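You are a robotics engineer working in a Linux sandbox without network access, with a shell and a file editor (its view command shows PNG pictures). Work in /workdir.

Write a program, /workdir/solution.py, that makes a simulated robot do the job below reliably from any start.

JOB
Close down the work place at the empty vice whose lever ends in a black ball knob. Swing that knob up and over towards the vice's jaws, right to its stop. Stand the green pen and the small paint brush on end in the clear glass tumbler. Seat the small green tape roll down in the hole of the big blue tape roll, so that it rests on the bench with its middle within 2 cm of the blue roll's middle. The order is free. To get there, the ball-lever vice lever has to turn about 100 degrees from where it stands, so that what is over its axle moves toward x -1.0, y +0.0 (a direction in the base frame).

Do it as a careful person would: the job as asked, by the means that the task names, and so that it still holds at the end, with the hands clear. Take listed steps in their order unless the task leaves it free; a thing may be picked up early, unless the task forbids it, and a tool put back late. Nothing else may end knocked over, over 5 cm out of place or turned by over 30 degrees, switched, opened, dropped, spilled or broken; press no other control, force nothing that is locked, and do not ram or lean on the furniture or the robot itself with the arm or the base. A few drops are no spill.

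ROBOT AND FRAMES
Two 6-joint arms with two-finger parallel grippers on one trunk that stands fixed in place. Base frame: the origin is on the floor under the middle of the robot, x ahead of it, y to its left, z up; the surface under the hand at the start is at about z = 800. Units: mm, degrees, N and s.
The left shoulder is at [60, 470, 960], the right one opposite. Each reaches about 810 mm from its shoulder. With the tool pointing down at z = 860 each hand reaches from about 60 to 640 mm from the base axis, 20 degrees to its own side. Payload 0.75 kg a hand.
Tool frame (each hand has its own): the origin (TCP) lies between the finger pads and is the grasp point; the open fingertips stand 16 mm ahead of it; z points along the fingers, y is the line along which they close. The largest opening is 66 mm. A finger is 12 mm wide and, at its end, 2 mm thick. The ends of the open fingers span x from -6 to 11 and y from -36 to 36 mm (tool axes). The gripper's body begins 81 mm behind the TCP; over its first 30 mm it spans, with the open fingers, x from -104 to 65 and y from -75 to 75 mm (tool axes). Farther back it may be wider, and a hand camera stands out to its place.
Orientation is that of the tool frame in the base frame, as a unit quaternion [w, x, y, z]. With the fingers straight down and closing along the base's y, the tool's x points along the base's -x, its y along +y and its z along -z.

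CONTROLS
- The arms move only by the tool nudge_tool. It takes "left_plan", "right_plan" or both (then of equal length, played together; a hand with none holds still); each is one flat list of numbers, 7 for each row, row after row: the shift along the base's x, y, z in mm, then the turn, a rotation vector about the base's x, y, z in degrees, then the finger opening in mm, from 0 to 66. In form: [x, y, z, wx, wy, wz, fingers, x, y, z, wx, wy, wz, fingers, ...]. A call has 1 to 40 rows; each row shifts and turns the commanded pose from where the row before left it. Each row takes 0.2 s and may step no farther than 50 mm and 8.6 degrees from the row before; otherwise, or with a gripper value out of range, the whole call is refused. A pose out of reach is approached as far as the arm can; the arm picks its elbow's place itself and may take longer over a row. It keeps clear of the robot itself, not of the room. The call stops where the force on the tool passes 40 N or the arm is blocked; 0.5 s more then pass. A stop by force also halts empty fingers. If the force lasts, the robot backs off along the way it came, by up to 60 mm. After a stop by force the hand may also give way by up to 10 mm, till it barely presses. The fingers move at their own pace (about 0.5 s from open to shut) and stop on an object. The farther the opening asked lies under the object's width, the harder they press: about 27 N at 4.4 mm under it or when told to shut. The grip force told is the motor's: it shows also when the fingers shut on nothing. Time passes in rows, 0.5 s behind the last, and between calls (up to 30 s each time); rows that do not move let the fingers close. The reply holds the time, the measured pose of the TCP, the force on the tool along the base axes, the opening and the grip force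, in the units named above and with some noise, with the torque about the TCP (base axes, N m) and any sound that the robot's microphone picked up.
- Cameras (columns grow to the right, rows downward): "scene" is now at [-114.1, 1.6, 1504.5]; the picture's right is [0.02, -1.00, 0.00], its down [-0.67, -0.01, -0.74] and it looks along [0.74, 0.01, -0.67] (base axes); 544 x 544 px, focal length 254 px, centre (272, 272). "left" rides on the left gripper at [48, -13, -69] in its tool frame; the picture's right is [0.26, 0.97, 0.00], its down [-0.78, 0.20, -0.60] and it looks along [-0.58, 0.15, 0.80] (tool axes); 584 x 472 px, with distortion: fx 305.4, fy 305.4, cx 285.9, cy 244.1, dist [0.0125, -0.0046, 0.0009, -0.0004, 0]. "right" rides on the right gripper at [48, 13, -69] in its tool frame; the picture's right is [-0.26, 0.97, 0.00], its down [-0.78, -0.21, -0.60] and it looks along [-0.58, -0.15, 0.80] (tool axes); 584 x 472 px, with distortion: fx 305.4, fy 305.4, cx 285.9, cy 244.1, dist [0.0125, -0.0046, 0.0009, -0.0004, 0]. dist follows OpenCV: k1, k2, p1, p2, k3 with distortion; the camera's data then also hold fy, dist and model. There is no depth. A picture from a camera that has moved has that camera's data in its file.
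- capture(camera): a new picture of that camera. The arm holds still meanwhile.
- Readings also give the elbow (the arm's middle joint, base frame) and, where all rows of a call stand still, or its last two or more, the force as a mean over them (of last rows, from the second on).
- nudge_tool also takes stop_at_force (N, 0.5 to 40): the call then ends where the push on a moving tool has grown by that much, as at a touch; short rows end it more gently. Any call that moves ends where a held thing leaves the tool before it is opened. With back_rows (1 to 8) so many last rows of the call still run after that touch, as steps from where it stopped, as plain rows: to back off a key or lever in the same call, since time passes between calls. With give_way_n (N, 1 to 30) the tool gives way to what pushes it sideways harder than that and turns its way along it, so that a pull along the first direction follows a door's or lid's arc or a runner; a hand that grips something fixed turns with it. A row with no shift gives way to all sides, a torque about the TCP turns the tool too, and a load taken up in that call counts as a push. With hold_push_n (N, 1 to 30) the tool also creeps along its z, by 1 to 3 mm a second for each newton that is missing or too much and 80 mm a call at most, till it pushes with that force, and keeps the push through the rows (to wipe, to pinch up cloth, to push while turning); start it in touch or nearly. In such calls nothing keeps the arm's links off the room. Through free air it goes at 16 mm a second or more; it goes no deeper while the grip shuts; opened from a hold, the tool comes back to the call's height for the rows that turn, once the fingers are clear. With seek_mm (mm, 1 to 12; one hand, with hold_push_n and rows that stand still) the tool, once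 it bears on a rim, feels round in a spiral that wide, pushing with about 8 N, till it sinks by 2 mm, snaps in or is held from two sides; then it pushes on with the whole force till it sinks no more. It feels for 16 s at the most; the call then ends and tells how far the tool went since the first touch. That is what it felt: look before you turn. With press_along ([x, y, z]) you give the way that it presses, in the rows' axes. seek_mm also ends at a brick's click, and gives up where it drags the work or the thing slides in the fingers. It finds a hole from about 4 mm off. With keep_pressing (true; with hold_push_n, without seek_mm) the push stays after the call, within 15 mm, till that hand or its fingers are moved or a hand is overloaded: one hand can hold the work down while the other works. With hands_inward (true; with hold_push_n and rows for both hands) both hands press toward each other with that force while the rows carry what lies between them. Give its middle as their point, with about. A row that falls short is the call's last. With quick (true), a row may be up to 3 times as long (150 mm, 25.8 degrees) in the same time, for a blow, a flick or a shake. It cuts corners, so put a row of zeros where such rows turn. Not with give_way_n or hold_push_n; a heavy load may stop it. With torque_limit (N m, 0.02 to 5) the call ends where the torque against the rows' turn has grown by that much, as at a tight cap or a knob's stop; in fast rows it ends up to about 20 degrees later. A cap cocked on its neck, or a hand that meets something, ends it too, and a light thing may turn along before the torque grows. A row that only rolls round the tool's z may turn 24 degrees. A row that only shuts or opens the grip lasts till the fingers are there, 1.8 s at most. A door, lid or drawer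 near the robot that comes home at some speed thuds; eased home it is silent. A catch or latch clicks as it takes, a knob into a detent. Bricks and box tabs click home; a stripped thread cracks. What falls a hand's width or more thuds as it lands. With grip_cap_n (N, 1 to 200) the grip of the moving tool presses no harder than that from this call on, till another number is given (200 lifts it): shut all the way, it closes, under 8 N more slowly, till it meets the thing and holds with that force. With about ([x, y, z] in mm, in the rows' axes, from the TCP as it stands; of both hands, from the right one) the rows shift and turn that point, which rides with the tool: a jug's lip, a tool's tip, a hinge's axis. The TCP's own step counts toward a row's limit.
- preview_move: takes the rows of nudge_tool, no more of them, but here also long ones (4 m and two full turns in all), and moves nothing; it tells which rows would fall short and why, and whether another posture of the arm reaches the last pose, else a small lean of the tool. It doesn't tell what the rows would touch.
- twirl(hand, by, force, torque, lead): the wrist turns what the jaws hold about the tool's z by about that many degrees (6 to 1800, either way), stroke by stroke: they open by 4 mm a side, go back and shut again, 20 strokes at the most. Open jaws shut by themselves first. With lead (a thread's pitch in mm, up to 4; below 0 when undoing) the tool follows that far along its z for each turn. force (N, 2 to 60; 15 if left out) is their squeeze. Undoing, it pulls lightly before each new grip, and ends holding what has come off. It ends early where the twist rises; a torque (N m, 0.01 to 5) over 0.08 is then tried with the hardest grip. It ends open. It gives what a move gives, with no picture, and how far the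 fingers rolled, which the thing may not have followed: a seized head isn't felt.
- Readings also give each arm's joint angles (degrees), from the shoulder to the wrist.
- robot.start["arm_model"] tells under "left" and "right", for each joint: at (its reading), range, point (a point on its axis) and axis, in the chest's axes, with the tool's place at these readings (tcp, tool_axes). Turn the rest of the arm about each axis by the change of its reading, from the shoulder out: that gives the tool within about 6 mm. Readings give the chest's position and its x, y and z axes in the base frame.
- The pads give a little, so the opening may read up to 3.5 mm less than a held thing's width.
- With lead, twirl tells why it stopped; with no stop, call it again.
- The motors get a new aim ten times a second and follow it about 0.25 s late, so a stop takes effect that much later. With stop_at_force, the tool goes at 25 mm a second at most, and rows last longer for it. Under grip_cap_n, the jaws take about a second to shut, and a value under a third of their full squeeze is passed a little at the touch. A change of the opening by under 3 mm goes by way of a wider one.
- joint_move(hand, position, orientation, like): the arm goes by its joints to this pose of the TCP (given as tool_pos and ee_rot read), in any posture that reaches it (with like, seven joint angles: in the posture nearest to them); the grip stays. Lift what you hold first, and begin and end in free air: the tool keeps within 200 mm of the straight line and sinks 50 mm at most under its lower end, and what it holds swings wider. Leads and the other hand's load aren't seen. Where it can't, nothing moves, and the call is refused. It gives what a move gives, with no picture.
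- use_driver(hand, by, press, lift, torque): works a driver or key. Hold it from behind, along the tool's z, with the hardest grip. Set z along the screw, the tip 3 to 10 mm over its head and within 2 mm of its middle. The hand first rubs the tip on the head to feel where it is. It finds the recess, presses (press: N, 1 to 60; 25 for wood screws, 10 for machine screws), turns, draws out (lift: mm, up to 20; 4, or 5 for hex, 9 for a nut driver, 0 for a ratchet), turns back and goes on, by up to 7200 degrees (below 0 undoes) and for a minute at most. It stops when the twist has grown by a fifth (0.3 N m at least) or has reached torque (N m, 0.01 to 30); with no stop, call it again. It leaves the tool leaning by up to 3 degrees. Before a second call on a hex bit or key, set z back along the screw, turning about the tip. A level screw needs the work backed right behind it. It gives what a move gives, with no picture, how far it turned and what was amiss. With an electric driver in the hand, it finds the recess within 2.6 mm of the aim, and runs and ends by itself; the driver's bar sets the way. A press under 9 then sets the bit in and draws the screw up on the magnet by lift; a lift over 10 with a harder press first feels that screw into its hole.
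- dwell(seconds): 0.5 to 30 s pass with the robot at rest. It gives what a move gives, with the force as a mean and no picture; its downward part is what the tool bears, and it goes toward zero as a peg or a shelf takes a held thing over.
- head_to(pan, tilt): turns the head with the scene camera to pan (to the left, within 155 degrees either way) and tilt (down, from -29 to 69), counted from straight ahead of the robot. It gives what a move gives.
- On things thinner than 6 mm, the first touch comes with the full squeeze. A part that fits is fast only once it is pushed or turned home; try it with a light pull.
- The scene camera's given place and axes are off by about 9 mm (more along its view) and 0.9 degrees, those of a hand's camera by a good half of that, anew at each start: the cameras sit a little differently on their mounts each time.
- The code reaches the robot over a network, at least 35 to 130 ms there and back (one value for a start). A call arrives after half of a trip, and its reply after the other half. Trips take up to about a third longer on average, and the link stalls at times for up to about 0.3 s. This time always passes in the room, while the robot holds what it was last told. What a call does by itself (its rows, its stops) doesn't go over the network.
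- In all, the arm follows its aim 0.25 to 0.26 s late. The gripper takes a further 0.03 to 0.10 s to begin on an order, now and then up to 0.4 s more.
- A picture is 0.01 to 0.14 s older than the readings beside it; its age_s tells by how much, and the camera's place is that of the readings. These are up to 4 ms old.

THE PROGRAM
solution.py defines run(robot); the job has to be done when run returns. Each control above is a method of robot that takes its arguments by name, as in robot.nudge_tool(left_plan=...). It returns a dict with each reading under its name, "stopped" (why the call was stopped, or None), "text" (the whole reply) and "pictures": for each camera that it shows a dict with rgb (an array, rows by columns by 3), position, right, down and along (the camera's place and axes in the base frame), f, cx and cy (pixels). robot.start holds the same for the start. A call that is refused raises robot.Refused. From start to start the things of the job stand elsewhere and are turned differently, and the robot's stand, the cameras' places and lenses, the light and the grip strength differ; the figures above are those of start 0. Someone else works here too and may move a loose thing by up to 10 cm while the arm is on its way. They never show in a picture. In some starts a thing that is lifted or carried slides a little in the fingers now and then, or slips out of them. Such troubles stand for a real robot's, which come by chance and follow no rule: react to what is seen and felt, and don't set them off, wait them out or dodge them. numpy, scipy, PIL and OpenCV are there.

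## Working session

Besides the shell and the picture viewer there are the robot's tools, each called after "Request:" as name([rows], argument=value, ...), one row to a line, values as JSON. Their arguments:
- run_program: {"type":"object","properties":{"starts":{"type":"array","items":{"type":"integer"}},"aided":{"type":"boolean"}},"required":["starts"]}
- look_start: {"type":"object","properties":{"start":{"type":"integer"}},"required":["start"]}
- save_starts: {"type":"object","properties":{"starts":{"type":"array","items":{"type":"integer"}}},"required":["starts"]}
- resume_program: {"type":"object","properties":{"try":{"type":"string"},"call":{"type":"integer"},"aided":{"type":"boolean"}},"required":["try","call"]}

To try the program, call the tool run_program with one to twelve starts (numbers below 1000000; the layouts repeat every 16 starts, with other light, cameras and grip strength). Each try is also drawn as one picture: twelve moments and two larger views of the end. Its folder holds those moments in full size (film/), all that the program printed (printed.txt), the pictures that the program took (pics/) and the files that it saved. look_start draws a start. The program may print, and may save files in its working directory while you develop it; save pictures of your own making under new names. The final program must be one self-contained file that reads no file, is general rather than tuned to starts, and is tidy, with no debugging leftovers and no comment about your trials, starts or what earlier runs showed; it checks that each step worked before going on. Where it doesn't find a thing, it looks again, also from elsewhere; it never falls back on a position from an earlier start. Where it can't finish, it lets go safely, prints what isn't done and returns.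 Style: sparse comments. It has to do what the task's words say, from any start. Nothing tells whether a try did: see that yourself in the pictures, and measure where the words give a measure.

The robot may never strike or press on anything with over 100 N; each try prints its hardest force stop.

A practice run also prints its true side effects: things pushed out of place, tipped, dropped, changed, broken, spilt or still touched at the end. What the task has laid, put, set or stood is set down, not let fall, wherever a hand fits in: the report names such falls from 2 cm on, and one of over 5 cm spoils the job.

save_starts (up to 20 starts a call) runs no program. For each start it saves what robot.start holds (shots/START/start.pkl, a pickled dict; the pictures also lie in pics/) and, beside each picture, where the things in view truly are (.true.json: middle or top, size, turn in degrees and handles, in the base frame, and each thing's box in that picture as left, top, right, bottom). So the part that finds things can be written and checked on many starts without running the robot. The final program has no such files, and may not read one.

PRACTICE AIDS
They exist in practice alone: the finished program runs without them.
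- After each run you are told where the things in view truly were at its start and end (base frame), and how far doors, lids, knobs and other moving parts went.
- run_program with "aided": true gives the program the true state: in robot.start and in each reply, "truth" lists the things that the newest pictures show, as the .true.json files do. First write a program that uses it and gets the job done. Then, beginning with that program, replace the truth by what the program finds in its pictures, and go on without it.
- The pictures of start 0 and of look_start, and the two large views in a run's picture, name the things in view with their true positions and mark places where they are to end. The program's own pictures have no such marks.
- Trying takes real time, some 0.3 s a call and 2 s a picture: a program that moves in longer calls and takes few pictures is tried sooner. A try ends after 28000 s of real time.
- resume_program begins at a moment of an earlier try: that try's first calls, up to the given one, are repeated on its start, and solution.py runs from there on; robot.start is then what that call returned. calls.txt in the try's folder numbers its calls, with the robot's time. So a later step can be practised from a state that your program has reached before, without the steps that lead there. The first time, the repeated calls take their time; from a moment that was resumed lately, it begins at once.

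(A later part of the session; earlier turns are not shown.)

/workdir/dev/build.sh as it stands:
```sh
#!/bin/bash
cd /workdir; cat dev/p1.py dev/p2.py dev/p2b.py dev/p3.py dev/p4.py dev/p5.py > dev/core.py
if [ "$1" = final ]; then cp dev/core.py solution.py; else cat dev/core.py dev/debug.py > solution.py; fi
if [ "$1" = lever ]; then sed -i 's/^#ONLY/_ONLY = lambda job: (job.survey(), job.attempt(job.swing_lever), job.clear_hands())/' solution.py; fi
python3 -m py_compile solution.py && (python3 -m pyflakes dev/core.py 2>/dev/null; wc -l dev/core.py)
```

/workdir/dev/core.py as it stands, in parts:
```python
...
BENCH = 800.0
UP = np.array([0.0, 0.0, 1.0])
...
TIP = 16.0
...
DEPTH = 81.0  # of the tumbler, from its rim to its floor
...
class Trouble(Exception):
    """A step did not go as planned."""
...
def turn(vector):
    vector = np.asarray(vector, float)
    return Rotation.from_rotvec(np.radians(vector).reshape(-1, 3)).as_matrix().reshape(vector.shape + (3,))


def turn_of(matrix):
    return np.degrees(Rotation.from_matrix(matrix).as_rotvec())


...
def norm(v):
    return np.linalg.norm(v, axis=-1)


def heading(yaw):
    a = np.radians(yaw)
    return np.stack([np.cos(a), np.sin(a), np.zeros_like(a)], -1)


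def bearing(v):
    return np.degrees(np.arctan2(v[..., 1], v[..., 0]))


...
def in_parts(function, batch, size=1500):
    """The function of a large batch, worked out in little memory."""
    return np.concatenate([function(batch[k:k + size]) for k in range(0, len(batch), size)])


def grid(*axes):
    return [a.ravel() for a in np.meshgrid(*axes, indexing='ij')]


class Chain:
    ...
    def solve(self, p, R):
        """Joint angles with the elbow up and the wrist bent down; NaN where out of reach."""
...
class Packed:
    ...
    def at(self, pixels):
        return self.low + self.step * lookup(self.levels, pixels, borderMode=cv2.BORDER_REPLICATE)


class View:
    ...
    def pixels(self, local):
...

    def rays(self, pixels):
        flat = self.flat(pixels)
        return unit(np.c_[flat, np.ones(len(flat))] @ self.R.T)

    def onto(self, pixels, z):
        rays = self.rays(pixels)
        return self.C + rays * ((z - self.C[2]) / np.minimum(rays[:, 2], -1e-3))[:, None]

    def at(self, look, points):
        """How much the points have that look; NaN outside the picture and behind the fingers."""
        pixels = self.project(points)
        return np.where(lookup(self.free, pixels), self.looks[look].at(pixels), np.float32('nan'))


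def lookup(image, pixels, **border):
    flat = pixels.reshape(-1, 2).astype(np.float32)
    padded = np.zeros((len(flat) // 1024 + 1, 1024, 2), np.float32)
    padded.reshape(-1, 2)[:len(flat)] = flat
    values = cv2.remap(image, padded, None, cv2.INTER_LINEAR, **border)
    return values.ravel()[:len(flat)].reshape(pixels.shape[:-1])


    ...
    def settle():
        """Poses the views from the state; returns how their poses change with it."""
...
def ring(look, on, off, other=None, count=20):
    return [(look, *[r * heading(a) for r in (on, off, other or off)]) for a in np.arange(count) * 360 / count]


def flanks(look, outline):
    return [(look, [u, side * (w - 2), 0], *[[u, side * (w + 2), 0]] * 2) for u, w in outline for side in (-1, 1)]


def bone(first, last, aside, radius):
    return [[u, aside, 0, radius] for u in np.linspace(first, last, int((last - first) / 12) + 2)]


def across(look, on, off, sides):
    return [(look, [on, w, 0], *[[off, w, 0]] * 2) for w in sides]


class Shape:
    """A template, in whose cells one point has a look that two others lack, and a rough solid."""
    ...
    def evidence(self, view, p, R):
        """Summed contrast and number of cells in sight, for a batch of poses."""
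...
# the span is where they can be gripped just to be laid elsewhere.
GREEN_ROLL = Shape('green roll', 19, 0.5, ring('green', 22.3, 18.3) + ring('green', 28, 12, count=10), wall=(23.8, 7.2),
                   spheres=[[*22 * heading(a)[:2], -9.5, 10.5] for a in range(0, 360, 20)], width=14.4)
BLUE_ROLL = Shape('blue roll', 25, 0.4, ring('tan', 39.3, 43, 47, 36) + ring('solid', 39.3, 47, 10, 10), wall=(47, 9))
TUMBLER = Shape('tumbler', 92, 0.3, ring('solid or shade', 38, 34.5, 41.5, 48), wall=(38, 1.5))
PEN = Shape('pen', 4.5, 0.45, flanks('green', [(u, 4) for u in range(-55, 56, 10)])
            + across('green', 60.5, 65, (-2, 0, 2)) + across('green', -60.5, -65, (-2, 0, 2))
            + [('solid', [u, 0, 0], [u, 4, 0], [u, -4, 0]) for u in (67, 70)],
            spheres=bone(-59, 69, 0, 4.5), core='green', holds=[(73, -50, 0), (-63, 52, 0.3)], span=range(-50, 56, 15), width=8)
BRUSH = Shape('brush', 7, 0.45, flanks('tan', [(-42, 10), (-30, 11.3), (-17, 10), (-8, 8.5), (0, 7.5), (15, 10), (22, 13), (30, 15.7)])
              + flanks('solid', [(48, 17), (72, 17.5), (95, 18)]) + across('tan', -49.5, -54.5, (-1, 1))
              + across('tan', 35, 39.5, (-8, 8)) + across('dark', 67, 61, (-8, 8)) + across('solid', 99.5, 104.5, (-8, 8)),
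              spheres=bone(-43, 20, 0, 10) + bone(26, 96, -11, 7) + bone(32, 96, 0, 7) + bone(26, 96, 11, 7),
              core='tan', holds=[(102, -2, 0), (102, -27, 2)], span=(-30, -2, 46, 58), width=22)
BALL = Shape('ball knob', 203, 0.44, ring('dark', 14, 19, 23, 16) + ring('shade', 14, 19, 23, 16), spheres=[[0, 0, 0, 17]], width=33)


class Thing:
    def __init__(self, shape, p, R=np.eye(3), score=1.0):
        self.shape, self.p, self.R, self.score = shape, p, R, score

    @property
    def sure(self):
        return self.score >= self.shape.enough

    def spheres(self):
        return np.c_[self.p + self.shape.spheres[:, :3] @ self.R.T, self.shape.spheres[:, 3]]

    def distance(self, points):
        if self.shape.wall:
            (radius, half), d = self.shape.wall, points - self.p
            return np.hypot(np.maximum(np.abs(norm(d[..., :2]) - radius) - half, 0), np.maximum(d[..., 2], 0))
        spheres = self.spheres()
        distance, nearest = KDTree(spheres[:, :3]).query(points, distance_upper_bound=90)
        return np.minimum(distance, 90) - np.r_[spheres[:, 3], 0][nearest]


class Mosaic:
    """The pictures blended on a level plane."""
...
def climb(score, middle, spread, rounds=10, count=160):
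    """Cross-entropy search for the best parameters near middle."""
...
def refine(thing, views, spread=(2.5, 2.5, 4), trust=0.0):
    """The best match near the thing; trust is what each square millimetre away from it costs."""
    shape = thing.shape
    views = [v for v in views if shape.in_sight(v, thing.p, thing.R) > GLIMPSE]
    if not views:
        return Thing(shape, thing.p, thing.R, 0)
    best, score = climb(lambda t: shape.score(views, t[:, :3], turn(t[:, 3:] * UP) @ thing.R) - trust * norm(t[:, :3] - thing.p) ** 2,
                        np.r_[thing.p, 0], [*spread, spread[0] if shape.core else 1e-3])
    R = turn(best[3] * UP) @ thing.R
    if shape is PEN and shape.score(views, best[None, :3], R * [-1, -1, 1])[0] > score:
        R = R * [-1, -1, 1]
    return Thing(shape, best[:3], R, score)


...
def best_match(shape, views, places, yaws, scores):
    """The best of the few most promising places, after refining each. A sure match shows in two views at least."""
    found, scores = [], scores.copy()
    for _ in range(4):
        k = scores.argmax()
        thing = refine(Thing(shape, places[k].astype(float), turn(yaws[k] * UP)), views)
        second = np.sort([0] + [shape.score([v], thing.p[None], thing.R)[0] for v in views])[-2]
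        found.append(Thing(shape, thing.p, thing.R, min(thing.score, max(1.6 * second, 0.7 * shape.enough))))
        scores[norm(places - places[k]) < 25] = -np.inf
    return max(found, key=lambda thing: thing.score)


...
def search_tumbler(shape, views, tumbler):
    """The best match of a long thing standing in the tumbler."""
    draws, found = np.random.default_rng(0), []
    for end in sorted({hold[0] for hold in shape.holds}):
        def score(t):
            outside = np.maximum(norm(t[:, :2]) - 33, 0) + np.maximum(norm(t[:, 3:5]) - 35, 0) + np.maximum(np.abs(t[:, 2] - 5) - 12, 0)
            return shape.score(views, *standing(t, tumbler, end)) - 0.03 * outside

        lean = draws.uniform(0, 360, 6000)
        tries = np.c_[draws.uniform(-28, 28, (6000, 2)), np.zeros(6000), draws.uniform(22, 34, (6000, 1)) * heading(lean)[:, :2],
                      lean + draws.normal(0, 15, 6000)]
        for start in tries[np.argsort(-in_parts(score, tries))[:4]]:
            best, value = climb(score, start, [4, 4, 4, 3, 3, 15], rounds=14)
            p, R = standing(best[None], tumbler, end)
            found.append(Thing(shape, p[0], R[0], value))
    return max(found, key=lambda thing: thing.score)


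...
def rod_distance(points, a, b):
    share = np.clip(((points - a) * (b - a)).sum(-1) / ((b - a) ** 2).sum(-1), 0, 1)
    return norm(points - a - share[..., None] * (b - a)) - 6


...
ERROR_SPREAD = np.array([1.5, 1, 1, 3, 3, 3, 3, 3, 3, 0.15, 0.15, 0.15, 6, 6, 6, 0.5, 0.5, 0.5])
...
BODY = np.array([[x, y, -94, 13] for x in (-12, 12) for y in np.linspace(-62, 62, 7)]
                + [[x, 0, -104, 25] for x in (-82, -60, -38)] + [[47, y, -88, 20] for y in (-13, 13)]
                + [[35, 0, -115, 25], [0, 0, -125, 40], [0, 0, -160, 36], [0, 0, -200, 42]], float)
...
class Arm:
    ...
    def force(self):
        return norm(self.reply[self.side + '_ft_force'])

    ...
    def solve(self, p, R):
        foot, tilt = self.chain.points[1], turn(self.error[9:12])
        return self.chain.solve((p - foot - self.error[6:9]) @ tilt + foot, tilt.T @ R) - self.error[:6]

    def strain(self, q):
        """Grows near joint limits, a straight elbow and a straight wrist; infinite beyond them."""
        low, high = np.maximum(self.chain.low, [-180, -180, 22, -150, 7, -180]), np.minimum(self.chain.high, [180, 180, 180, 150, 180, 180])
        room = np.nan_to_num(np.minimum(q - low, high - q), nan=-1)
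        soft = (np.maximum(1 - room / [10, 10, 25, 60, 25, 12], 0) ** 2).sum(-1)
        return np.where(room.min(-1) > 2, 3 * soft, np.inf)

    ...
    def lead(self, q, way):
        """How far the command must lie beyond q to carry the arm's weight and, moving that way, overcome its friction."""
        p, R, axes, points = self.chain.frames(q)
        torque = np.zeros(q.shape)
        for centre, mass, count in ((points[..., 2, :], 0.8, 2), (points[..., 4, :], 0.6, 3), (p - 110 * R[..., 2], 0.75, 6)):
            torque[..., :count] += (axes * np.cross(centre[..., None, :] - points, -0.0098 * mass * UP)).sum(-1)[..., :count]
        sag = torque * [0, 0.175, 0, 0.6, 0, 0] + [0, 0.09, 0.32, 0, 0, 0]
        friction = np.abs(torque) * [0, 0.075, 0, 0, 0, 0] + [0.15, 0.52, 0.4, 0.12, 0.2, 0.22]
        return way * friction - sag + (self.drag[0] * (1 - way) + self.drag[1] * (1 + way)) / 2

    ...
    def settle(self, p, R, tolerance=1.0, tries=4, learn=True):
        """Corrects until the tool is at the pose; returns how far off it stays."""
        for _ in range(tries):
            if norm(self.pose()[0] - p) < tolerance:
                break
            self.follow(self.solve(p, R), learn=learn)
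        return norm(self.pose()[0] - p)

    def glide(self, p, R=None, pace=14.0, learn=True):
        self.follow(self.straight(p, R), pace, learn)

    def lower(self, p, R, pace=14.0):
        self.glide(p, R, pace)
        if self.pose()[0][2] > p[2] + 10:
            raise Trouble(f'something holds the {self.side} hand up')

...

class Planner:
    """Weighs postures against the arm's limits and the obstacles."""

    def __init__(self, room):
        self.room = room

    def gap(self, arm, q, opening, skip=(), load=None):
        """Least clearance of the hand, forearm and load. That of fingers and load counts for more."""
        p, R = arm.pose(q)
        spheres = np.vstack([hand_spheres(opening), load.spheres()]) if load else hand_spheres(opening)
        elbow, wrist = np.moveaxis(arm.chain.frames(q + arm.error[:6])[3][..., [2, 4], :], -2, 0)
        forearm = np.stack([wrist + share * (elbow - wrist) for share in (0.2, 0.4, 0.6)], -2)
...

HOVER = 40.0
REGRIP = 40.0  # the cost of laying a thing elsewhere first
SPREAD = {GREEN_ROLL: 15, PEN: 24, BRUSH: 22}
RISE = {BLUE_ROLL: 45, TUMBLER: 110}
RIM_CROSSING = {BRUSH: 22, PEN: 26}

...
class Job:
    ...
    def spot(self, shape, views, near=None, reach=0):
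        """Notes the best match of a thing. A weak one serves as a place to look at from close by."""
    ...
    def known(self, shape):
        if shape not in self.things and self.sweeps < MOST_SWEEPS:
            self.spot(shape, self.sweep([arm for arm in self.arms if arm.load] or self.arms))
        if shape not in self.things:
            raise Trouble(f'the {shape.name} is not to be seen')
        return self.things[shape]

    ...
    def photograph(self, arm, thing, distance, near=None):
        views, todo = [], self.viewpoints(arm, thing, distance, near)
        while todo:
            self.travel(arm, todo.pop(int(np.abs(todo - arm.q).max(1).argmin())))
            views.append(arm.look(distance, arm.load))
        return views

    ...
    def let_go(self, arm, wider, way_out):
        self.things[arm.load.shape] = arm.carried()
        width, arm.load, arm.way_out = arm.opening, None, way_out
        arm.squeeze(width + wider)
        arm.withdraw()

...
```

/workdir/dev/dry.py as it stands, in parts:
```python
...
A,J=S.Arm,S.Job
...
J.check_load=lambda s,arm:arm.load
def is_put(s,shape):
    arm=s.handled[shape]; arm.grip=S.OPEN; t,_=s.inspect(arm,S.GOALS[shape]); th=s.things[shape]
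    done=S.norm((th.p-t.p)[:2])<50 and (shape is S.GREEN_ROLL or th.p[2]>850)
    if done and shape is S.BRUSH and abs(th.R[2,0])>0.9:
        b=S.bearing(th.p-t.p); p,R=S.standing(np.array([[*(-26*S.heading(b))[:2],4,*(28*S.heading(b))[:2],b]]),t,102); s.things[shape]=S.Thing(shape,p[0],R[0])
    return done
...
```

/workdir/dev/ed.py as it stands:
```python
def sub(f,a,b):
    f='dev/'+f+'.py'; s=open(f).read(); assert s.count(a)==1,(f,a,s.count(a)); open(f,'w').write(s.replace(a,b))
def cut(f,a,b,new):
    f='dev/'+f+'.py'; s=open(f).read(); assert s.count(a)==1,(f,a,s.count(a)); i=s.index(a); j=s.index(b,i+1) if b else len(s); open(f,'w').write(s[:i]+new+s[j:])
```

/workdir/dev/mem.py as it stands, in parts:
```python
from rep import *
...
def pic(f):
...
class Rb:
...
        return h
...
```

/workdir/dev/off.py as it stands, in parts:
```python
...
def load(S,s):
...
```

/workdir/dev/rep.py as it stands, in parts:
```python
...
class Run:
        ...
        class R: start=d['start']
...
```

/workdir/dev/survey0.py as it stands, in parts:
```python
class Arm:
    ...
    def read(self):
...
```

```bash
cd /workdir; cat runs/02[24578]*/printed.txt | grep -v "no place to see the tumbler" | sed 's/in row [0-9]*/in row N/' | cut -c1-110 | sort | uniq -c | sort -rn; grep -n "TRUE tumbler\|pick\|confirm\|place" runs/013_start1/dbg.txt | cut -c1-150 | head -30; for f in runs/01[234]*/dbg.txt runs/023*/dbg.txt; do echo $f $(grep "TRUE tumbler" $f | awk '{print $1":"$4$5}' | tr '\n' ' ') '|' $(grep "TRUE masking" $f | awk '{print $1":"$5$6}' | tr '\n' ' '); done | cut -c1-200
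```

```text
     48 The work place is closed down.
     13 the green roll has moved
      9 no free way for the arm
      6 the right arm stopped: stopped in row N (right hand): the held thing left the tool; the commanded pose is now 
      3 the pen has moved
      3 the brush has moved
      2 the tumbler is not where it seemed to be
      2 the pen is not in the hand
      1 the pen had to be laid elsewhere for a better hold
      1 the left arm stopped: stopped in row N (left hand): the held thing left the tool; the commanded pose is now th
      1 the left arm stopped: stopped in row N (left hand): the force on the tool passed its limit at 40 N (the readin
      1 Not done: the brush into the tumbler; the pen into the tumbler
3:  1   TRUE tumbler [295.0, -107.0, 846.0] 0 64.0 [800.0, 892.0] None
13: 53 picking  -> (left [325.1 320.3 824.7] # 0.00)
23: 66 picking  -> (left [324.  318.3 825.9] # 0.00)
25: 68 confirm  -> <green roll [300.5 318.3 819.4] ax[100   0   0] s0.89>
41: 79 pick (green roll) -> left
52: 84 confirm  -> <blue roll [285.7 209.6 823.2] ax[100   0   0] s0.74>
66: 89 place (left) -> None
73: 95 picking  -> (right [ 314.8 -325.8  818. ] # 102.00)
79:103   TRUE tumbler [294.0, -162.0, 846.0] 0 63.0 [800.0, 892.0] None
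84:108 picking  -> (right [ 313.3 -326.9  819.3] # 102.00)
86:110 confirm  -> <brush [ 339.4 -314.   808.5] ax[89 46  0] s0.85>
98:117 pick (brush) -> right
103:120 confirm RAISED Trouble('the tumbler has moved')
104:120 place RAISED Trouble('the tumbler has moved')
144:142   TRUE tumbler [295.0, -162.0, 846.0] 0 64.0 [800.0, 892.0] None
148:143   TRUE tumbler [296.0, -162.0, 846.0] 0 64.0 [800.0, 892.0] None
155:145 confirm  -> <tumbler [ 301.9 -162.7  893.9] ax[100   0   0] s0.49>
161:147 place (right) -> None
168:153 picking  -> (right [461.1 -92.3 817.8] # 73.00)
173:159 picking  -> (right [463.  -91.4 817.4] # 73.00)
176:162 confirm  -> <pen [ 427.5 -125.8  804.5] ax[-71 -70   0] s0.84>
190:172 pick (pen) -> right
194:174 confirm  -> <tumbler [ 303.7 -157.2  893.1] ax[100   0   0] s0.54>
212:181 confirm RAISED Trouble('the tumbler has moved')
213:181 place RAISED Trouble('the tumbler has moved')
246:196 confirm RAISED Trouble('the tumbler has moved')
247:196 place RAISED Trouble('the tumbler has moved')
290:214 confirm RAISED Trouble('the tumbler has moved')
291:214 place RAISED Trouble('the tumbler has moved')
325:229 confirm RAISED Trouble('the tumbler has moved')
runs/012_start3/dbg.txt 1:[294.0,-99.0, | 7:[261.0,236.0, 84:[264.0,241.0,
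runs/012_start5/dbg.txt 1:[278.0,-183.0, | 11:[413.0,33.0, 85:[416.0,36.0,
runs/012_start8/dbg.txt 1:[305.0,39.0, 162:[305.0,39.0, 164:[305.0,39.0, | 7:[389.0,253.0, 82:[393.0,256.0,
runs/013_start0/dbg.txt 1:[423.0,-9.0, | 7:[422.0,290.0, 81:[419.0,287.0,
runs/013_start1/dbg.txt 1:[295.0,-107.0, 103:[294.0,-162.0, 142:[295.0,-162.0, 143:[296.0,-162.0, | 7:[283.0,203.0,
runs/013_start2/dbg.txt 1:[241.0,-240.0, | 11:[269.0,-6.0, 107:[272.0,-4.0,
runs/013_start4/dbg.txt 1:[312.0,-7.0, | 7:[425.0,253.0, 84:[429.0,254.0,
runs/013_start6/dbg.txt 1:[294.0,-15.0, | 7:[343.0,250.0, 90:[347.0,252.0,
runs/013_start7/dbg.txt 1:[419.0,-40.0, | 7:[329.0,255.0, 82:[333.0,259.0,
runs/014_start0/dbg.txt 1:[423.0,-9.0, | 7:[422.0,290.0, 81:[419.0,287.0,
runs/014_start1/dbg.txt 1:[295.0,-107.0, | 7:[283.0,203.0, 82:[282.0,204.0, 83:[281.0,204.0,
runs/014_start10/dbg.txt 1:[306.0,-276.0, | 11:[400.0,54.0, 106:[403.0,56.0,
runs/014_start11/dbg.txt 1:[336.0,-168.0, | 9:[344.0,52.0, 81:[339.0,54.0,
runs/014_start4/dbg.txt 1:[312.0,-7.0, | 7:[425.0,253.0, 84:[429.0,255.0,
runs/014_start9/dbg.txt 1:[412.0,28.0, | 5:[406.0,349.0, 83:[409.0,352.0,
runs/023_start2/dbg.txt 1:[241.0,-240.0, | 11:[269.0,-6.0, 132:[271.0,-5.0,
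runs/023_start7/dbg.txt 1:[419.0,-40.0, 232:[416.0,-37.0, 236:[417.0,-37.0, | 7:[329.0,255.0, 107:[331.0,249.0,
```

```bash
cd /workdir && cat > /tmp/e4.py <<'EOF'
import sys; sys.path.insert(0,'dev')
from ed import *
sub('p5','''        for _ in range(4):
            last = self.known(shape)
            views = self.photograph(arm, last, 180, near)
''','''        for distance in (180, 190, 165, 210):
            last = self.known(shape)
            views = self.photograph(arm, last, distance, near)
''')
EOF
python3 /tmp/e4.py && dev/build.sh && python3 - <<'EOF'
import re,ast,collections
s=open('/workdir/dev/core.py').read(); t=ast.parse(s)
names=[n.name for n in ast.walk(t) if isinstance(n,(ast.FunctionDef,ast.ClassDef))]+[x.id for n in t.body if isinstance(n,ast.Assign) for y in n.targets for x in ast.walk(y) if isinstance(x,ast.Name)]
attrs={n.attr for n in ast.walk(t) if isinstance(n,ast.Attribute) and isinstance(n.ctx,ast.Store)}
loads={n.attr for n in ast.walk(t) if isinstance(n,ast.Attribute) and isinstance(n.ctx,ast.Load)}|{n.id for n in ast.walk(t) if isinstance(n,ast.Name) and isinstance(n.ctx,ast.Load)}
print('unused',[n for n in set(names)|attrs if n not in loads and not n.startswith('__')])
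L=s.split('\n'); print({k:sum(len(l)>k for l in L) for k in (100,120,130,140)})
for i,l in enumerate(L):
    if len(l)>130: print(i+1,len(l),l.strip()[:60])
print(sum('#' in l for l in L),'comment lines')
EOF
python3 -c "import black" 2>&1 | tail -1; python3 -m pyflakes --version; grep -n "#" dev/core.py | cut -c1-170
```

```text
1438 dev/core.py
unused ['onto']
{100: 145, 120: 40, 130: 14, 140: 2}
423 135 BRUSH = Shape('brush', 7, 0.45, flanks('tan', [(-42, 10), (-
428 133 BALL = Shape('ball knob', 203, 0.44, ring('dark', 14, 19, 23
492 134 best, score = climb(lambda t: shape.score(views, t[:, :3], t
520 132 return best_match(BALL, views, places, np.zeros(len(places))
556 136 outside = np.maximum(norm(t[:, :2]) - 33, 0) + np.maximum(no
684 140 low, high = np.maximum(self.chain.low, [-180, -180, 22, -150
764 133 self.command('joint_move', hand=self.side, position=p.tolist
876 149 options.append(((np.maximum(1 - gap / 45, 0) ** 3).sum() + 0
886 132 k, ahead, aside, reach = grid(np.arange(len(choices)), [-0.1
927 140 tips, cost = BENCH + (raised if raised > 5 else min(raised, 
950 143 points = p[:, None, None] + (load.shape.spheres[:, :3] @ np.
991 132 """The best way to take the thing: (arm, position, axes, low
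1005 137 where, axes = np.c_[now.p[0] + x, now.p[1] + y, np.full(len(
1357 134 """Grips the knob and leads it to an angle, then on in small
29 comment lines
ModuleNotFoundError: No module named 'black'
16:DEPTH = 81.0  # of the tumbler, from its rim to its floor
17:LEVER = 197.0  # from axle to knob
18:LEVER_OPEN, LEVER_REGRIP, LEVER_SHUT = 35.3, 63.0, 135.3  # its angles over the bench
19:LEVER_BEYOND = 14.0  # the stop is felt for that much past shut
26:# ---------------------------------------------------------------- geometry
127:# ---------------------------------------------------------------- pictures
347:# ---------------------------------------------------------------- finding things
349:GLIMPSE = 0.1  # the least share of a template that must be in sight
413:# Long things lie along their own x. Holds are (where the lower end is, where to grip, how poor a hold it is);
414:# the span is where they can be gripped just to be laid elsewhere.
569:# ---------------------------------------------------------------- obstacles
574:    VICE = [(-352, -148, 15, 49), (-150, 45, 25, 30)]  # boxes about the axle: from x, to x, half width, top
621:# ---------------------------------------------------------------- arms
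623:# Joint offsets, shift and tilt of the arm's foot, shift and tilt of its camera.
626:# The gripper as spheres (x, y, z, radius) in the tool frame; the finger's y counts from its pad.
689:    # The hand camera.
738:    # Motion.
840:# ---------------------------------------------------------------- planning
1055:REGRIP = 40.0  # the cost of laying a thing elsewhere first
1075:# ---------------------------------------------------------------- the job
1077:# Left hand poses over the bench, mirrored for the right one: x, y, z, yaw, pitch.
1094:    # Getting about and looking.
1202:    # Taking and putting.
1287:        # A long thing's foot enters near the middle of the mouth and moves aside below the rim.
1296:        # If the load is held up on its way down, it is taken afresh and the goal measured again.
1340:    # The lever.
1375:            if stalls >= (1 if arm.force > 21 else 2):  # under a light push a stall may be mere friction
1394:    # Keeping on.
1428:            for name, *step in steps + puts:  # the second round sees that all is still in place
python3.13: No module named pyflakes
```

```bash
cd /workdir && mkdir -p dev/bak028 && cp dev/p*.py dev/bak028/ && for f in p1 p2 p2b p3 p4 p5; do awk -v f=$f 'length>120{print f":"NR": "$0}' dev/$f.py; done
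```

```text
p2:4: FINGER = np.array([[x, y, z] for xs, ys, z in [((-6, 6), (0, 2), TIP), ((-25, 26), (0, 27), -40), ((-30, 20), (0, 27), -55)]
p2:42:         looks = dict(blue=blue, green=np.clip((g - np.maximum(r, b)) * gain / 30, 0, 1), tan=np.clip(warm / 40 + 0.25, 0, 1),
p2:170:     spread = np.concatenate([np.tile(ERROR_SPREAD, len(arms))] + [np.repeat((0.4, 0.1) if v.arm else (12, 1), 3) for v in views])
p2:217:             step = spsolve(H.tocsc(), A.T @ (miss * weight[:, None]).ravel() + np.r_[pull, hold * (points - given).ravel()])
p2b:29:         self.cells = {look: np.array([c[1:] for c in cells if c[0] == look], float) for look in sorted({c[0] for c in cells})}
p2b:78:             spheres=bone(-59, 69, 0, 4.5), core='green', holds=[(73, -50, 0), (-63, 52, 0.3)], span=range(-50, 56, 15), width=8)
p2b:79: BRUSH = Shape('brush', 7, 0.45, flanks('tan', [(-42, 10), (-30, 11.3), (-17, 10), (-8, 8.5), (0, 7.5), (15, 10), (22, 13), (30, 15.7)])
p2b:81:               + across('tan', 35, 39.5, (-8, 8)) + across('dark', 67, 61, (-8, 8)) + across('solid', 99.5, 104.5, (-8, 8)),
p2b:84: BALL = Shape('ball knob', 203, 0.44, ring('dark', 14, 19, 23, 16) + ring('shade', 14, 19, 23, 16), spheres=[[0, 0, 0, 17]], width=33)
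p2b:148:     best, score = climb(lambda t: shape.score(views, t[:, :3], turn(t[:, 3:] * UP) @ thing.R) - trust * norm(t[:, :3] - thing.p) ** 2,
p2b:176:     return best_match(BALL, views, places, np.zeros(len(places)), in_parts(lambda part: BALL.score(views, part, np.eye(3)), places))
p2b:183:     plan = Mosaic(views, set(' or '.join(shape.cells).split(' or ')), z or shape.z, np.array(low) - 60, np.array(high) + 60)
p2b:188:     scores = np.array([in_parts(lambda part: shape.evidence(plan, part, R)[0], places) for R in turn(yaws[:, None] * UP)])
p2b:212:             outside = np.maximum(norm(t[:, :2]) - 33, 0) + np.maximum(norm(t[:, 3:5]) - 35, 0) + np.maximum(np.abs(t[:, 2] - 5) - 12, 0)
p2b:216:         tries = np.c_[draws.uniform(-28, 28, (6000, 2)), np.zeros(6000), draws.uniform(22, 34, (6000, 1)) * heading(lean)[:, :2],
p2b:237:         votes = in_parts(lambda rows: sum(np.nan_to_num(v.at('mat', rows)) * (1 if v.arm else 1.5) for v in views), points, 10)
p3:22:     return np.vstack([np.linspace(a, b, count, endpoint=False) for a, b in zip(stations, stations[1:])] + [stations[-1]])
p3:44:         return self.chain.solve(np.array(self.reply[self.side + '_tool_pos']), Rotation.from_quat([x, y, z, w]).as_matrix())
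p3:66:         low, high = np.maximum(self.chain.low, [-180, -180, 22, -150, 7, -180]), np.minimum(self.chain.high, [180, 180, 180, 150, 180, 180])
p3:123:         """How far the command must lie beyond q to carry the arm's weight and, moving that way, overcome its friction."""
p3:126:         for centre, mass, count in ((points[..., 2, :], 0.8, 2), (points[..., 4, :], 0.6, 3), (p - 110 * R[..., 2], 0.75, 6)):
p3:127:             torque[..., :count] += (axes * np.cross(centre[..., None, :] - points, -0.0098 * mass * UP)).sum(-1)[..., :count]
p3:146:         self.command('joint_move', hand=self.side, position=p.tolist(), orientation=[w, x, y, z], like=np.insert(aim, 2, 0).tolist())
p3:184:         return self.solve(start + share * (p - start), turn(share * turn_of((axes if R is None else R) @ axes.T)) @ axes)
p4:39:                 options.append(((np.maximum(1 - gap / 45, 0) ** 3).sum() + 0.017 * np.hypot(first, last) - 0.02 * min(over, 0), gap.min(), stations))
p4:49:         k, ahead, aside, reach = grid(np.arange(len(choices)), [-0.15, -0.35], np.linspace(-0.6, 0.6, 5), [distance, distance + 50])
p4:56:         seen = in_parts(lambda i: lookup(free, arm.eye.pixels((marks - C[i, None]) @ (R[i] @ axes))).mean(1), np.arange(len(C)))
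p4:78:         """Candidate tool poses on a thing that lies on the bench, its lower end in its own frame, and how poor each hold is."""
p4:90:             tips, cost = BENCH + (raised if raised > 5 else min(raised, 0) / 2), cost + np.abs(twist) / 5 + (tilt / 33) ** 2 + 4 * (way < 0)
p4:113:             points = p[:, None, None] + (load.shape.spheres[:, :3] @ np.swapaxes(R, 1, 2))[:, None] + np.arange(0, 110, 10)[:, None, None] * UP
p4:154:         """The best way to take the thing: (arm, position, axes, lower end). With no lower end it has to be laid elsewhere first."""
p4:168:         where, axes = np.c_[now.p[0] + x, now.p[1] + y, np.full(len(x), load.shape.z)], turn((bearing(now.R[:, 0]) + spin)[:, None] * UP)
p4:173:         cost = np.maximum(65 - free, 0) / 6 + (np.hypot(x, y) + np.abs(spin) + (norm(where - goal.p) if goal else 0)) / 100
p4:174:         cost += self.cost(arm, arm.solve(p, R), arm.opening + 14, [load.shape]) + arm.strain(arm.solve(p + HOVER * UP, R))
p4:184:         gap = (rod_distance(p[..., None, :] + BODY[:, :3] @ np.swapaxes(R, -1, -2), self.room.axle, knob) - BODY[:, 3]).min(-1)
p4:191:         At both ends shoulder and elbow should turn the same way: against each other, their friction reads as a large force."""
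p5:112:                 self.spot(shape, self.photograph(arm, last, 290), np.r_[last.p[:2], shape.z], 45 if shape is BALL else 170)
p5:143:             return load.shape.score([view], p + (load.p + t) @ R.T, R @ load.R) - 0.004 * np.square(t / [4, 0.5, 2]).sum(1)
p5:285:         """Grips the knob and leads it to an angle, then on in small steps until it goes no farther. Returns it as seen afterwards."""
p5:329:                 self.things[lost.shape] = Thing(lost.shape, np.r_[lost.p[:2], lost.shape.z], turn(bearing(lost.R[:, 0]) * UP))
```

```bash
cd /workdir && export OMP_NUM_THREADS=1 && cat dev/mem.py | head -30 && python3 dev/dry.py 21 23 && cat > /tmp/e5.py <<'EOF'
import sys; sys.path.insert(0,'dev')
from ed import *
# pictures
sub('p2','''FINGER = np.array([[x, y, z] for xs, ys, z in [((-6, 6), (0, 2), TIP), ((-25, 26), (0, 27), -40), ((-30, 20), (0, 27), -55)]
                   for x in xs for y in ys], float)
''','''FINGER_SECTIONS = [((-6, 6), (0, 2), TIP), ((-25, 26), (0, 27), -40), ((-30, 20), (0, 27), -55)]
FINGER = np.array([[x, y, z] for xs, ys, z in FINGER_SECTIONS for x in xs for y in ys], float)
''')
sub('p2','''        looks = dict(blue=blue, green=np.clip((g - np.maximum(r, b)) * gain / 30, 0, 1), tan=np.clip(warm / 40 + 0.25, 0, 1),
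                     solid=np.minimum(warm / 35, 0), dark=np.clip(1.7 - light * gain / 50, 0, 1),
''','''        looks = dict(blue=blue,
                     green=np.clip((g - np.maximum(r, b)) * gain / 30, 0, 1),
                     tan=np.clip(warm / 40 + 0.25, 0, 1),
                     solid=np.minimum(warm / 35, 0),
                     dark=np.clip(1.7 - light * gain / 50, 0, 1),
''')
cut('p2','    def onto(','    def at(self, look, points)','')
cut('p2','    def rays(','    def at(self, look, points)','')
sub('p2','''    spread = np.concatenate([np.tile(ERROR_SPREAD, len(arms))] + [np.repeat((0.4, 0.1) if v.arm else (12, 1), 3) for v in views])
''','''    slacks = [np.repeat((0.4, 0.1) if v.arm else (12, 1), 3) for v in views]
    spread = np.concatenate([ERROR_SPREAD] * len(arms) + slacks)
''')
sub('p2','''            step = spsolve(H.tocsc(), A.T @ (miss * weight[:, None]).ravel() + np.r_[pull, hold * (points - given).ravel()])
''','''            gradient = A.T @ (miss * weight[:, None]).ravel() + np.r_[pull, hold * (points - given).ravel()]
            step = spsolve(H.tocsc(), gradient)
''')
# finding things
sub('p2b','''        self.cells = {look: np.array([c[1:] for c in cells if c[0] == look], float) for look in sorted({c[0] for c in cells})}
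''','''        looks = sorted({c[0] for c in cells})
        self.cells = {look: np.array([c[1:] for c in cells if c[0] == look], float) for look in looks}
''')
cut('p2b',"GREEN_ROLL = Shape(","\n\nclass Thing",'''GREEN_ROLL = Shape('green roll', 19, 0.5, ring('green', 22.3, 18.3) + ring('green', 28, 12, count=10),
                   wall=(23.8, 7.2), spheres=[[*22 * heading(a)[:2], -9.5, 10.5] for a in range(0, 360, 20)],
                   width=14.4)
BLUE_ROLL = Shape('blue roll', 25, 0.4, ring('tan', 39.3, 43, 47, 36) + ring('solid', 39.3, 47, 10, 10), wall=(47, 9))
TUMBLER = Shape('tumbler', 92, 0.3, ring('solid or shade', 38, 34.5, 41.5, 48), wall=(38, 1.5))
PEN = Shape('pen', 4.5, 0.45,
            flanks('green', [(u, 4) for u in range(-55, 56, 10)])
            + across('green', 60.5, 65, (-2, 0, 2)) + across('green', -60.5, -65, (-2, 0, 2))
            + [('solid', [u, 0, 0], [u, 4, 0], [u, -4, 0]) for u in (67, 70)],
            spheres=bone(-59, 69, 0, 4.5),
            core='green', holds=[(73, -50, 0), (-63, 52, 0.3)], span=range(-50, 56, 15), width=8)
BRUSH = Shape('brush', 7, 0.45,
              flanks('tan', [(-42, 10), (-30, 11.3), (-17, 10), (-8, 8.5), (0, 7.5), (15, 10), (22, 13), (30, 15.7)])
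              + flanks('solid', [(48, 17), (72, 17.5), (95, 18)])
              + across('tan', -49.5, -54.5, (-1, 1)) + across('tan', 35, 39.5, (-8, 8))
              + across('dark', 67, 61, (-8, 8)) + across('solid', 99.5, 104.5, (-8, 8)),
              spheres=bone(-43, 20, 0, 10) + bone(26, 96, -11, 7) + bone(32, 96, 0, 7) + bone(26, 96, 11, 7),
              core='tan', holds=[(102, -2, 0), (102, -27, 2)], span=(-30, -2, 46, 58), width=22)
BALL = Shape('ball knob', 203, 0.44, ring('dark', 14, 19, 23, 16) + ring('shade', 14, 19, 23, 16),
             spheres=[[0, 0, 0, 17]], width=33)
''')
cut('p2b','''    best, score = climb(lambda t: shape.score(views, t[:, :3]''','''    R = turn(best[3] * UP)''','''
    def fit(t):
        return shape.score(views, t[:, :3], turn(t[:, 3:] * UP) @ thing.R) - trust * norm(t[:, :3] - thing.p) ** 2

    best, score = climb(fit, np.r_[thing.p, 0], [*spread, spread[0] if shape.core else 1e-3])
''')
sub('p2b','''    return best_match(BALL, views, places, np.zeros(len(places)), in_parts(lambda part: BALL.score(views, part, np.eye(3)), places))
''','''    scores = in_parts(lambda part: BALL.score(views, part, np.eye(3)), places)
    return best_match(BALL, views, places, np.zeros(len(places)), scores)
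''')
sub('p2b','''    plan = Mosaic(views, set(' or '.join(shape.cells).split(' or ')), z or shape.z, np.array(low) - 60, np.array(high) + 60)
''','''    looks = set(' or '.join(shape.cells).split(' or '))
    plan = Mosaic(views, looks, z or shape.z, np.array(low) - 60, np.array(high) + 60)
''')
sub('p2b','''    scores = np.array([in_parts(lambda part: shape.evidence(plan, part, R)[0], places) for R in turn(yaws[:, None] * UP)])
''','''    turns = turn(yaws[:, None] * UP)
    scores = np.array([in_parts(lambda part: shape.evidence(plan, part, R)[0], places) for R in turns])
''')
sub('p2b','''            outside = np.maximum(norm(t[:, :2]) - 33, 0) + np.maximum(norm(t[:, 3:5]) - 35, 0) + np.maximum(np.abs(t[:, 2] - 5) - 12, 0)
''','''            outside = np.maximum([norm(t[:, :2]) - 33, norm(t[:, 3:5]) - 35, np.abs(t[:, 2] - 5) - 12], 0).sum(0)
''')
cut('p2b','''        tries = np.c_[draws.uniform(-28''','''        for start in tries''','''        feet, crossings = draws.uniform(-28, 28, (6000, 2)), draws.uniform(22, 34, (6000, 1)) * heading(lean)[:, :2]
        tries = np.c_[feet, np.zeros(6000), crossings, lean + draws.normal(0, 15, 6000)]
''')
sub('p2b','''        votes = in_parts(lambda rows: sum(np.nan_to_num(v.at('mat', rows)) * (1 if v.arm else 1.5) for v in views), points, 10)
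''','''
        def mat_votes(rows):
            return sum(np.nan_to_num(v.at('mat', rows)) * (1 if v.arm else 1.5) for v in views)

        votes = in_parts(mat_votes, points, 10)
''')
# arms
sub('p3','''    return np.vstack([np.linspace(a, b, count, endpoint=False) for a, b in zip(stations, stations[1:])] + [stations[-1]])
''','''    legs = [np.linspace(a, b, count, endpoint=False) for a, b in zip(stations, stations[1:])]
    return np.vstack(legs + [stations[-1]])
''')
sub('p3','''        return self.chain.solve(np.array(self.reply[self.side + '_tool_pos']), Rotation.from_quat([x, y, z, w]).as_matrix())
''','''        p = np.array(self.reply[self.side + '_tool_pos'])
        return self.chain.solve(p, Rotation.from_quat([x, y, z, w]).as_matrix())
''')
sub('p3','''        low, high = np.maximum(self.chain.low, [-180, -180, 22, -150, 7, -180]), np.minimum(self.chain.high, [180, 180, 180, 150, 180, 180])
''','''        low = np.maximum(self.chain.low, [-180, -180, 22, -150, 7, -180])
        high = np.minimum(self.chain.high, [180, 180, 180, 150, 180, 180])
''')
sub('p3','''How far the command must lie beyond q to carry the arm's weight and, moving that way, overcome its friction.''','''How far the command must lie beyond q to carry the arm's weight and overcome its friction that way.''')
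cut('p3','''        for centre, mass, count in ((points''','''        sag = torque''','''        masses = (points[..., 2, :], 0.8, 2), (points[..., 4, :], 0.6, 3), (p - 110 * R[..., 2], 0.75, 6)
        for centre, mass, count in masses:
            moments = np.cross(centre[..., None, :] - points, -0.0098 * mass * UP)
            torque[..., :count] += (axes * moments).sum(-1)[..., :count]
''')
sub('p3','''orientation=[w, x, y, z], like=''','''orientation=[w, x, y, z],
                     like=''')
sub('p3','''        return self.solve(start + share * (p - start), turn(share * turn_of((axes if R is None else R) @ axes.T)) @ axes)
''','''        return self.solve(start + share * (p - start), turn(share * turn_of((axes if R is None else R) @ axes.T)) @ axes)
'''.replace("        return self.solve(start + share * (p - start), turn(share * turn_of((axes if R is None else R) @ axes.T)) @ axes)\n",
"        change = turn_of((axes if R is None else R) @ axes.T)\n        return self.solve(start + share * (p - start), turn(share * change) @ axes)\n"))
# planning
s=open('dev/p4.py').read(); i=s.index('HOVER = 40.0'); tail=s[i:]; s=s[:i].rstrip('\n')+'\n'
s=s.replace('class Planner:',tail.rstrip('\n')+'\n\n\nclass Planner:'); open('dev/p4.py','w').write(s)
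sub('p4','''HOVER = 40.0
REGRIP = 40.0  # the cost of laying a thing elsewhere first
SPREAD = {GREEN_ROLL: 15, PEN: 24, BRUSH: 22}
RISE = {BLUE_ROLL: 45, TUMBLER: 110}
''','''HOVER = 40.0
REGRIP = 40.0  # the cost of laying a thing elsewhere first
SPREAD = {GREEN_ROLL: 15, PEN: 24, BRUSH: 22}  # how much wider than the thing the fingers open
RISE = {BLUE_ROLL: 45, TUMBLER: 110}  # from how high a load is let into its goal
''')
sub('p4','''                options.append(((np.maximum(1 - gap / 45, 0) ** 3).sum() + 0.017 * np.hypot(first, last) - 0.02 * min(over, 0), gap.min(), stations))
''','''                cost = (np.maximum(1 - gap / 45, 0) ** 3).sum() + 0.017 * np.hypot(first, last) - 0.02 * min(over, 0)
                options.append((cost, gap.min(), stations))
''')
sub('p4','''        k, ahead, aside, reach = grid(np.arange(len(choices)), [-0.15, -0.35], np.linspace(-0.6, 0.6, 5), [distance, distance + 50])
''','''        k, ahead, aside, reach = grid(np.arange(len(choices)), [-0.15, -0.35], np.linspace(-0.6, 0.6, 5),
                                      [distance, distance + 50])
''')
sub('p4','''        seen = in_parts(lambda i: lookup(free, arm.eye.pixels((marks - C[i, None]) @ (R[i] @ axes))).mean(1), np.arange(len(C)))
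''','''        seen = in_parts(lambda i: lookup(free, arm.eye.pixels((marks - C[i, None]) @ (R[i] @ axes))).mean(1),
                        np.arange(len(C)))
''')
sub('p4','''Candidate tool poses on a thing that lies on the bench, its lower end in its own frame, and how poor each hold is.''','''Candidate tool poses on a lying thing, its lower end in its own frame, and how poor each hold is.''')
sub('p4','''            tips, cost = BENCH + (raised if raised > 5 else min(raised, 0) / 2), cost + np.abs(twist) / 5 + (tilt / 33) ** 2 + 4 * (way < 0)
''','''            tips = BENCH + (raised if raised > 5 else min(raised, 0) / 2)
            cost = cost + np.abs(twist) / 5 + (tilt / 33) ** 2 + 4 * (way < 0)
''')
sub('p4','''            points = p[:, None, None] + (load.shape.spheres[:, :3] @ np.swapaxes(R, 1, 2))[:, None] + np.arange(0, 110, 10)[:, None, None] * UP
''','''            resting = p[:, None] + load.shape.spheres[:, :3] @ np.swapaxes(R, 1, 2)
            points = resting[:, None] + np.arange(0, 110, 10)[:, None, None] * UP
''')
sub('p4','''The best way to take the thing: (arm, position, axes, lower end). With no lower end it has to be laid elsewhere first."""''','''The best way to take the thing: (arm, position, axes, lower end).

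        With no lower end it has to be laid elsewhere first."""''')
sub('p4','''        where, axes = np.c_[now.p[0] + x, now.p[1] + y, np.full(len(x), load.shape.z)], turn((bearing(now.R[:, 0]) + spin)[:, None] * UP)
''','''        where = np.c_[now.p[0] + x, now.p[1] + y, np.full(len(x), load.shape.z)]
        axes = turn((bearing(now.R[:, 0]) + spin)[:, None] * UP)
''')
sub('p4','''        cost = np.maximum(65 - free, 0) / 6 + (np.hypot(x, y) + np.abs(spin) + (norm(where - goal.p) if goal else 0)) / 100
        cost += self.cost(arm, arm.solve(p, R), arm.opening + 14, [load.shape]) + arm.strain(arm.solve(p + HOVER * UP, R))
''','''        detour = np.hypot(x, y) + np.abs(spin) + (norm(where - goal.p) if goal else 0)
        cost = np.maximum(65 - free, 0) / 6 + detour / 100 + arm.strain(arm.solve(p + HOVER * UP, R))
        cost += self.cost(arm, arm.solve(p, R), arm.opening + 14, [load.shape])
''')
sub('p4','''        gap = (rod_distance(p[..., None, :] + BODY[:, :3] @ np.swapaxes(R, -1, -2), self.room.axle, knob) - BODY[:, 3]).min(-1)
''','''        body = p[..., None, :] + BODY[:, :3] @ np.swapaxes(R, -1, -2)
        gap = (rod_distance(body, self.room.axle, knob) - BODY[:, 3]).min(-1)
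''')
sub('p4','''At both ends shoulder and elbow should turn the same way: against each other, their friction reads as a large force.''','''At both ends shoulder and elbow should turn the same way, or their friction reads as a large force.''')
# the job
sub('p5','''                self.spot(shape, self.photograph(arm, last, 290), np.r_[last.p[:2], shape.z], 45 if shape is BALL else 170)
''','''                views = self.photograph(arm, last, 290)
                self.spot(shape, views, np.r_[last.p[:2], shape.z], 45 if shape is BALL else 170)
''')
sub('p5','''            return load.shape.score([view], p + (load.p + t) @ R.T, R @ load.R) - 0.004 * np.square(t / [4, 0.5, 2]).sum(1)
''','''            unlikely = 0.004 * np.square(t / [4, 0.5, 2]).sum(1)
            return load.shape.score([view], p + (load.p + t) @ R.T, R @ load.R) - unlikely
''')
sub('p5','''Grips the knob and leads it to an angle, then on in small steps until it goes no farther. Returns it as seen afterwards.''','''Leads the knob to an angle, then on in small steps until it goes no farther; returns it as seen then.''')
sub('p5','''                self.things[lost.shape] = Thing(lost.shape, np.r_[lost.p[:2], lost.shape.z], turn(bearing(lost.R[:, 0]) * UP))
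''','''                below = np.r_[lost.p[:2], lost.shape.z]
                self.things[lost.shape] = Thing(lost.shape, below, turn(bearing(lost.R[:, 0]) * UP))
''')
cut('p5','''        # If the load is held up on its way down''','''    def is_put''','''        self.let_down(arm, goal, p, R, inward)

    def let_down(self, arm, goal, p, R, inward):
        # If the load is held up on its way down, it is taken afresh and the goal measured again.
        arm.way_out, self.foot, self.measured[goal] = (RISE[goal], 0), None, None
        if goal is TUMBLER:
            arm.lower(p + inward + (DEPTH - 18) * UP, R)
            arm.lower(p + (DEPTH - 28) * UP, R, 8)
        arm.lower(p + 20 * UP, R)
        arm.settle(p + 20 * UP, R)
        arm.glide(p, R, 8, False)
        if arm.settle(p, R, 2, 1, False) > 9:
            raise Trouble(f'the {arm.load.shape.name} did not get down into the {goal.name}')
        if goal is TUMBLER:
            self.let_go(arm, 14, (0, 55))
        else:
            self.let_go(arm, 5, arm.way_out)

''')
EOF
python3 /tmp/e5.py && dev/build.sh && awk 'length>120{print NR": "length}' dev/core.py; grep -n "\.rays(" dev/core.py; python3 dev/dry.py 21 23
```

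```text
from rep import *
import resource,time
rss('import')
r=Run(sys.argv[1]); f=sorted(glob.glob(r.dir+'/pics/*scene.png'))[-1]
def pic(f):
    p=json.load(open(f[:-4]+'.json')); p['rgb']=np.array(Image.open(f).convert('RGB')); return p
class Rb:
    start=r.d['start']
    def head_to(s,**k): pass
    def capture(s,camera): return dict(pictures=dict(scene=pic(f)))
job=S.Job(Rb()); arms={a.side:a for a in job.arms}
S.Arm.jump=lambda *a:None
job.sweep=lambda _:[S.View(pic(v['file']),arms[v['side']]) for c,v in r.info.items() if c<=53]
for n in ('match_features','calibrate','search','Room','finger_corners'):
    def w(g,n=n):
        def h(*a,**k):
            x=g(*a,**k); rss(n+(' %.2f'%x.score if n=='search' else '')); return x
        return h
    setattr(S,n,w(getattr(S,n)))
job.survey(); rss('end')
for t in job.things.values(): print(t.shape.name,t.p,round(t.score,2))
21 | y0 -180() | gap 34 lim 17 13s | OK | the green roll had to be laid elsewhere for a better hold x1
22 | y0 -90() | gap 31 lim 7 11s | OK
1475 dev/core.py
21 | y0 -180() | gap 34 lim 17 12s | OK | the green roll had to be laid elsewhere for a better hold x1
22 | y0 -90() | gap 31 lim 7 10s | OK
```

```bash
cd /workdir && export OMP_NUM_THREADS=1 && cat dev/build.sh && wc -l dev/p*.py && timeout 550 python3 dev/mem.py 028_start64 2>&1 | tail -30
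```

```text
#!/bin/bash
cd /workdir; cat dev/p1.py dev/p2.py dev/p2b.py dev/p3.py dev/p4.py dev/p5.py > dev/core.py
if [ "$1" = final ]; then cp dev/core.py solution.py; else cat dev/core.py dev/debug.py > solution.py; fi
if [ "$1" = lever ]; then sed -i 's/^#ONLY/_ONLY = lambda job: (job.survey(), job.attempt(job.swing_lever), job.clear_hands())/' solution.py; fi
python3 -m py_compile solution.py && (python3 -m pyflakes dev/core.py 2>/dev/null; wc -l dev/core.py)
  125 dev/p1.py
  216 dev/p2.py
  291 dev/p2b.py
  226 dev/p3.py
  245 dev/p4.py
  372 dev/p5.py
 1475 total
import           now   93 MB  peak   93 MB  cpu 0.3 s
finger_corners   now  204 MB  peak  229 MB  cpu 1.0 s
finger_corners   now  199 MB  peak  231 MB  cpu 1.1 s
match_features   now  217 MB  peak  264 MB  cpu 4.3 s
calibrate        now  213 MB  peak  264 MB  cpu 5.5 s
search 0.88      now  225 MB  peak  264 MB  cpu 7.0 s
search 0.57      now  227 MB  peak  264 MB  cpu 9.7 s
search 0.71      now  229 MB  peak  264 MB  cpu 13.4 s
search 0.78      now  229 MB  peak  264 MB  cpu 17.2 s
search 0.92      now  229 MB  peak  264 MB  cpu 20.5 s
calibrate        now  214 MB  peak  264 MB  cpu 21.4 s
search 0.64      now  215 MB  peak  264 MB  cpu 24.5 s
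Room             now  235 MB  peak  264 MB  cpu 25.9 s
end              now  235 MB  peak  264 MB  cpu 25.9 s
green roll [296.63 368.17 818.46] 0.89
blue roll [426.99 284.71 822.86] 0.56
tumbler [422.12 -13.12 892.78] 0.74
brush [ 247.02 -288.47  808.51] 0.79
pen [ 423.16 -168.15  804.58] 0.94
ball knob [ 734.58  102.98 1004.18] 0.64
```

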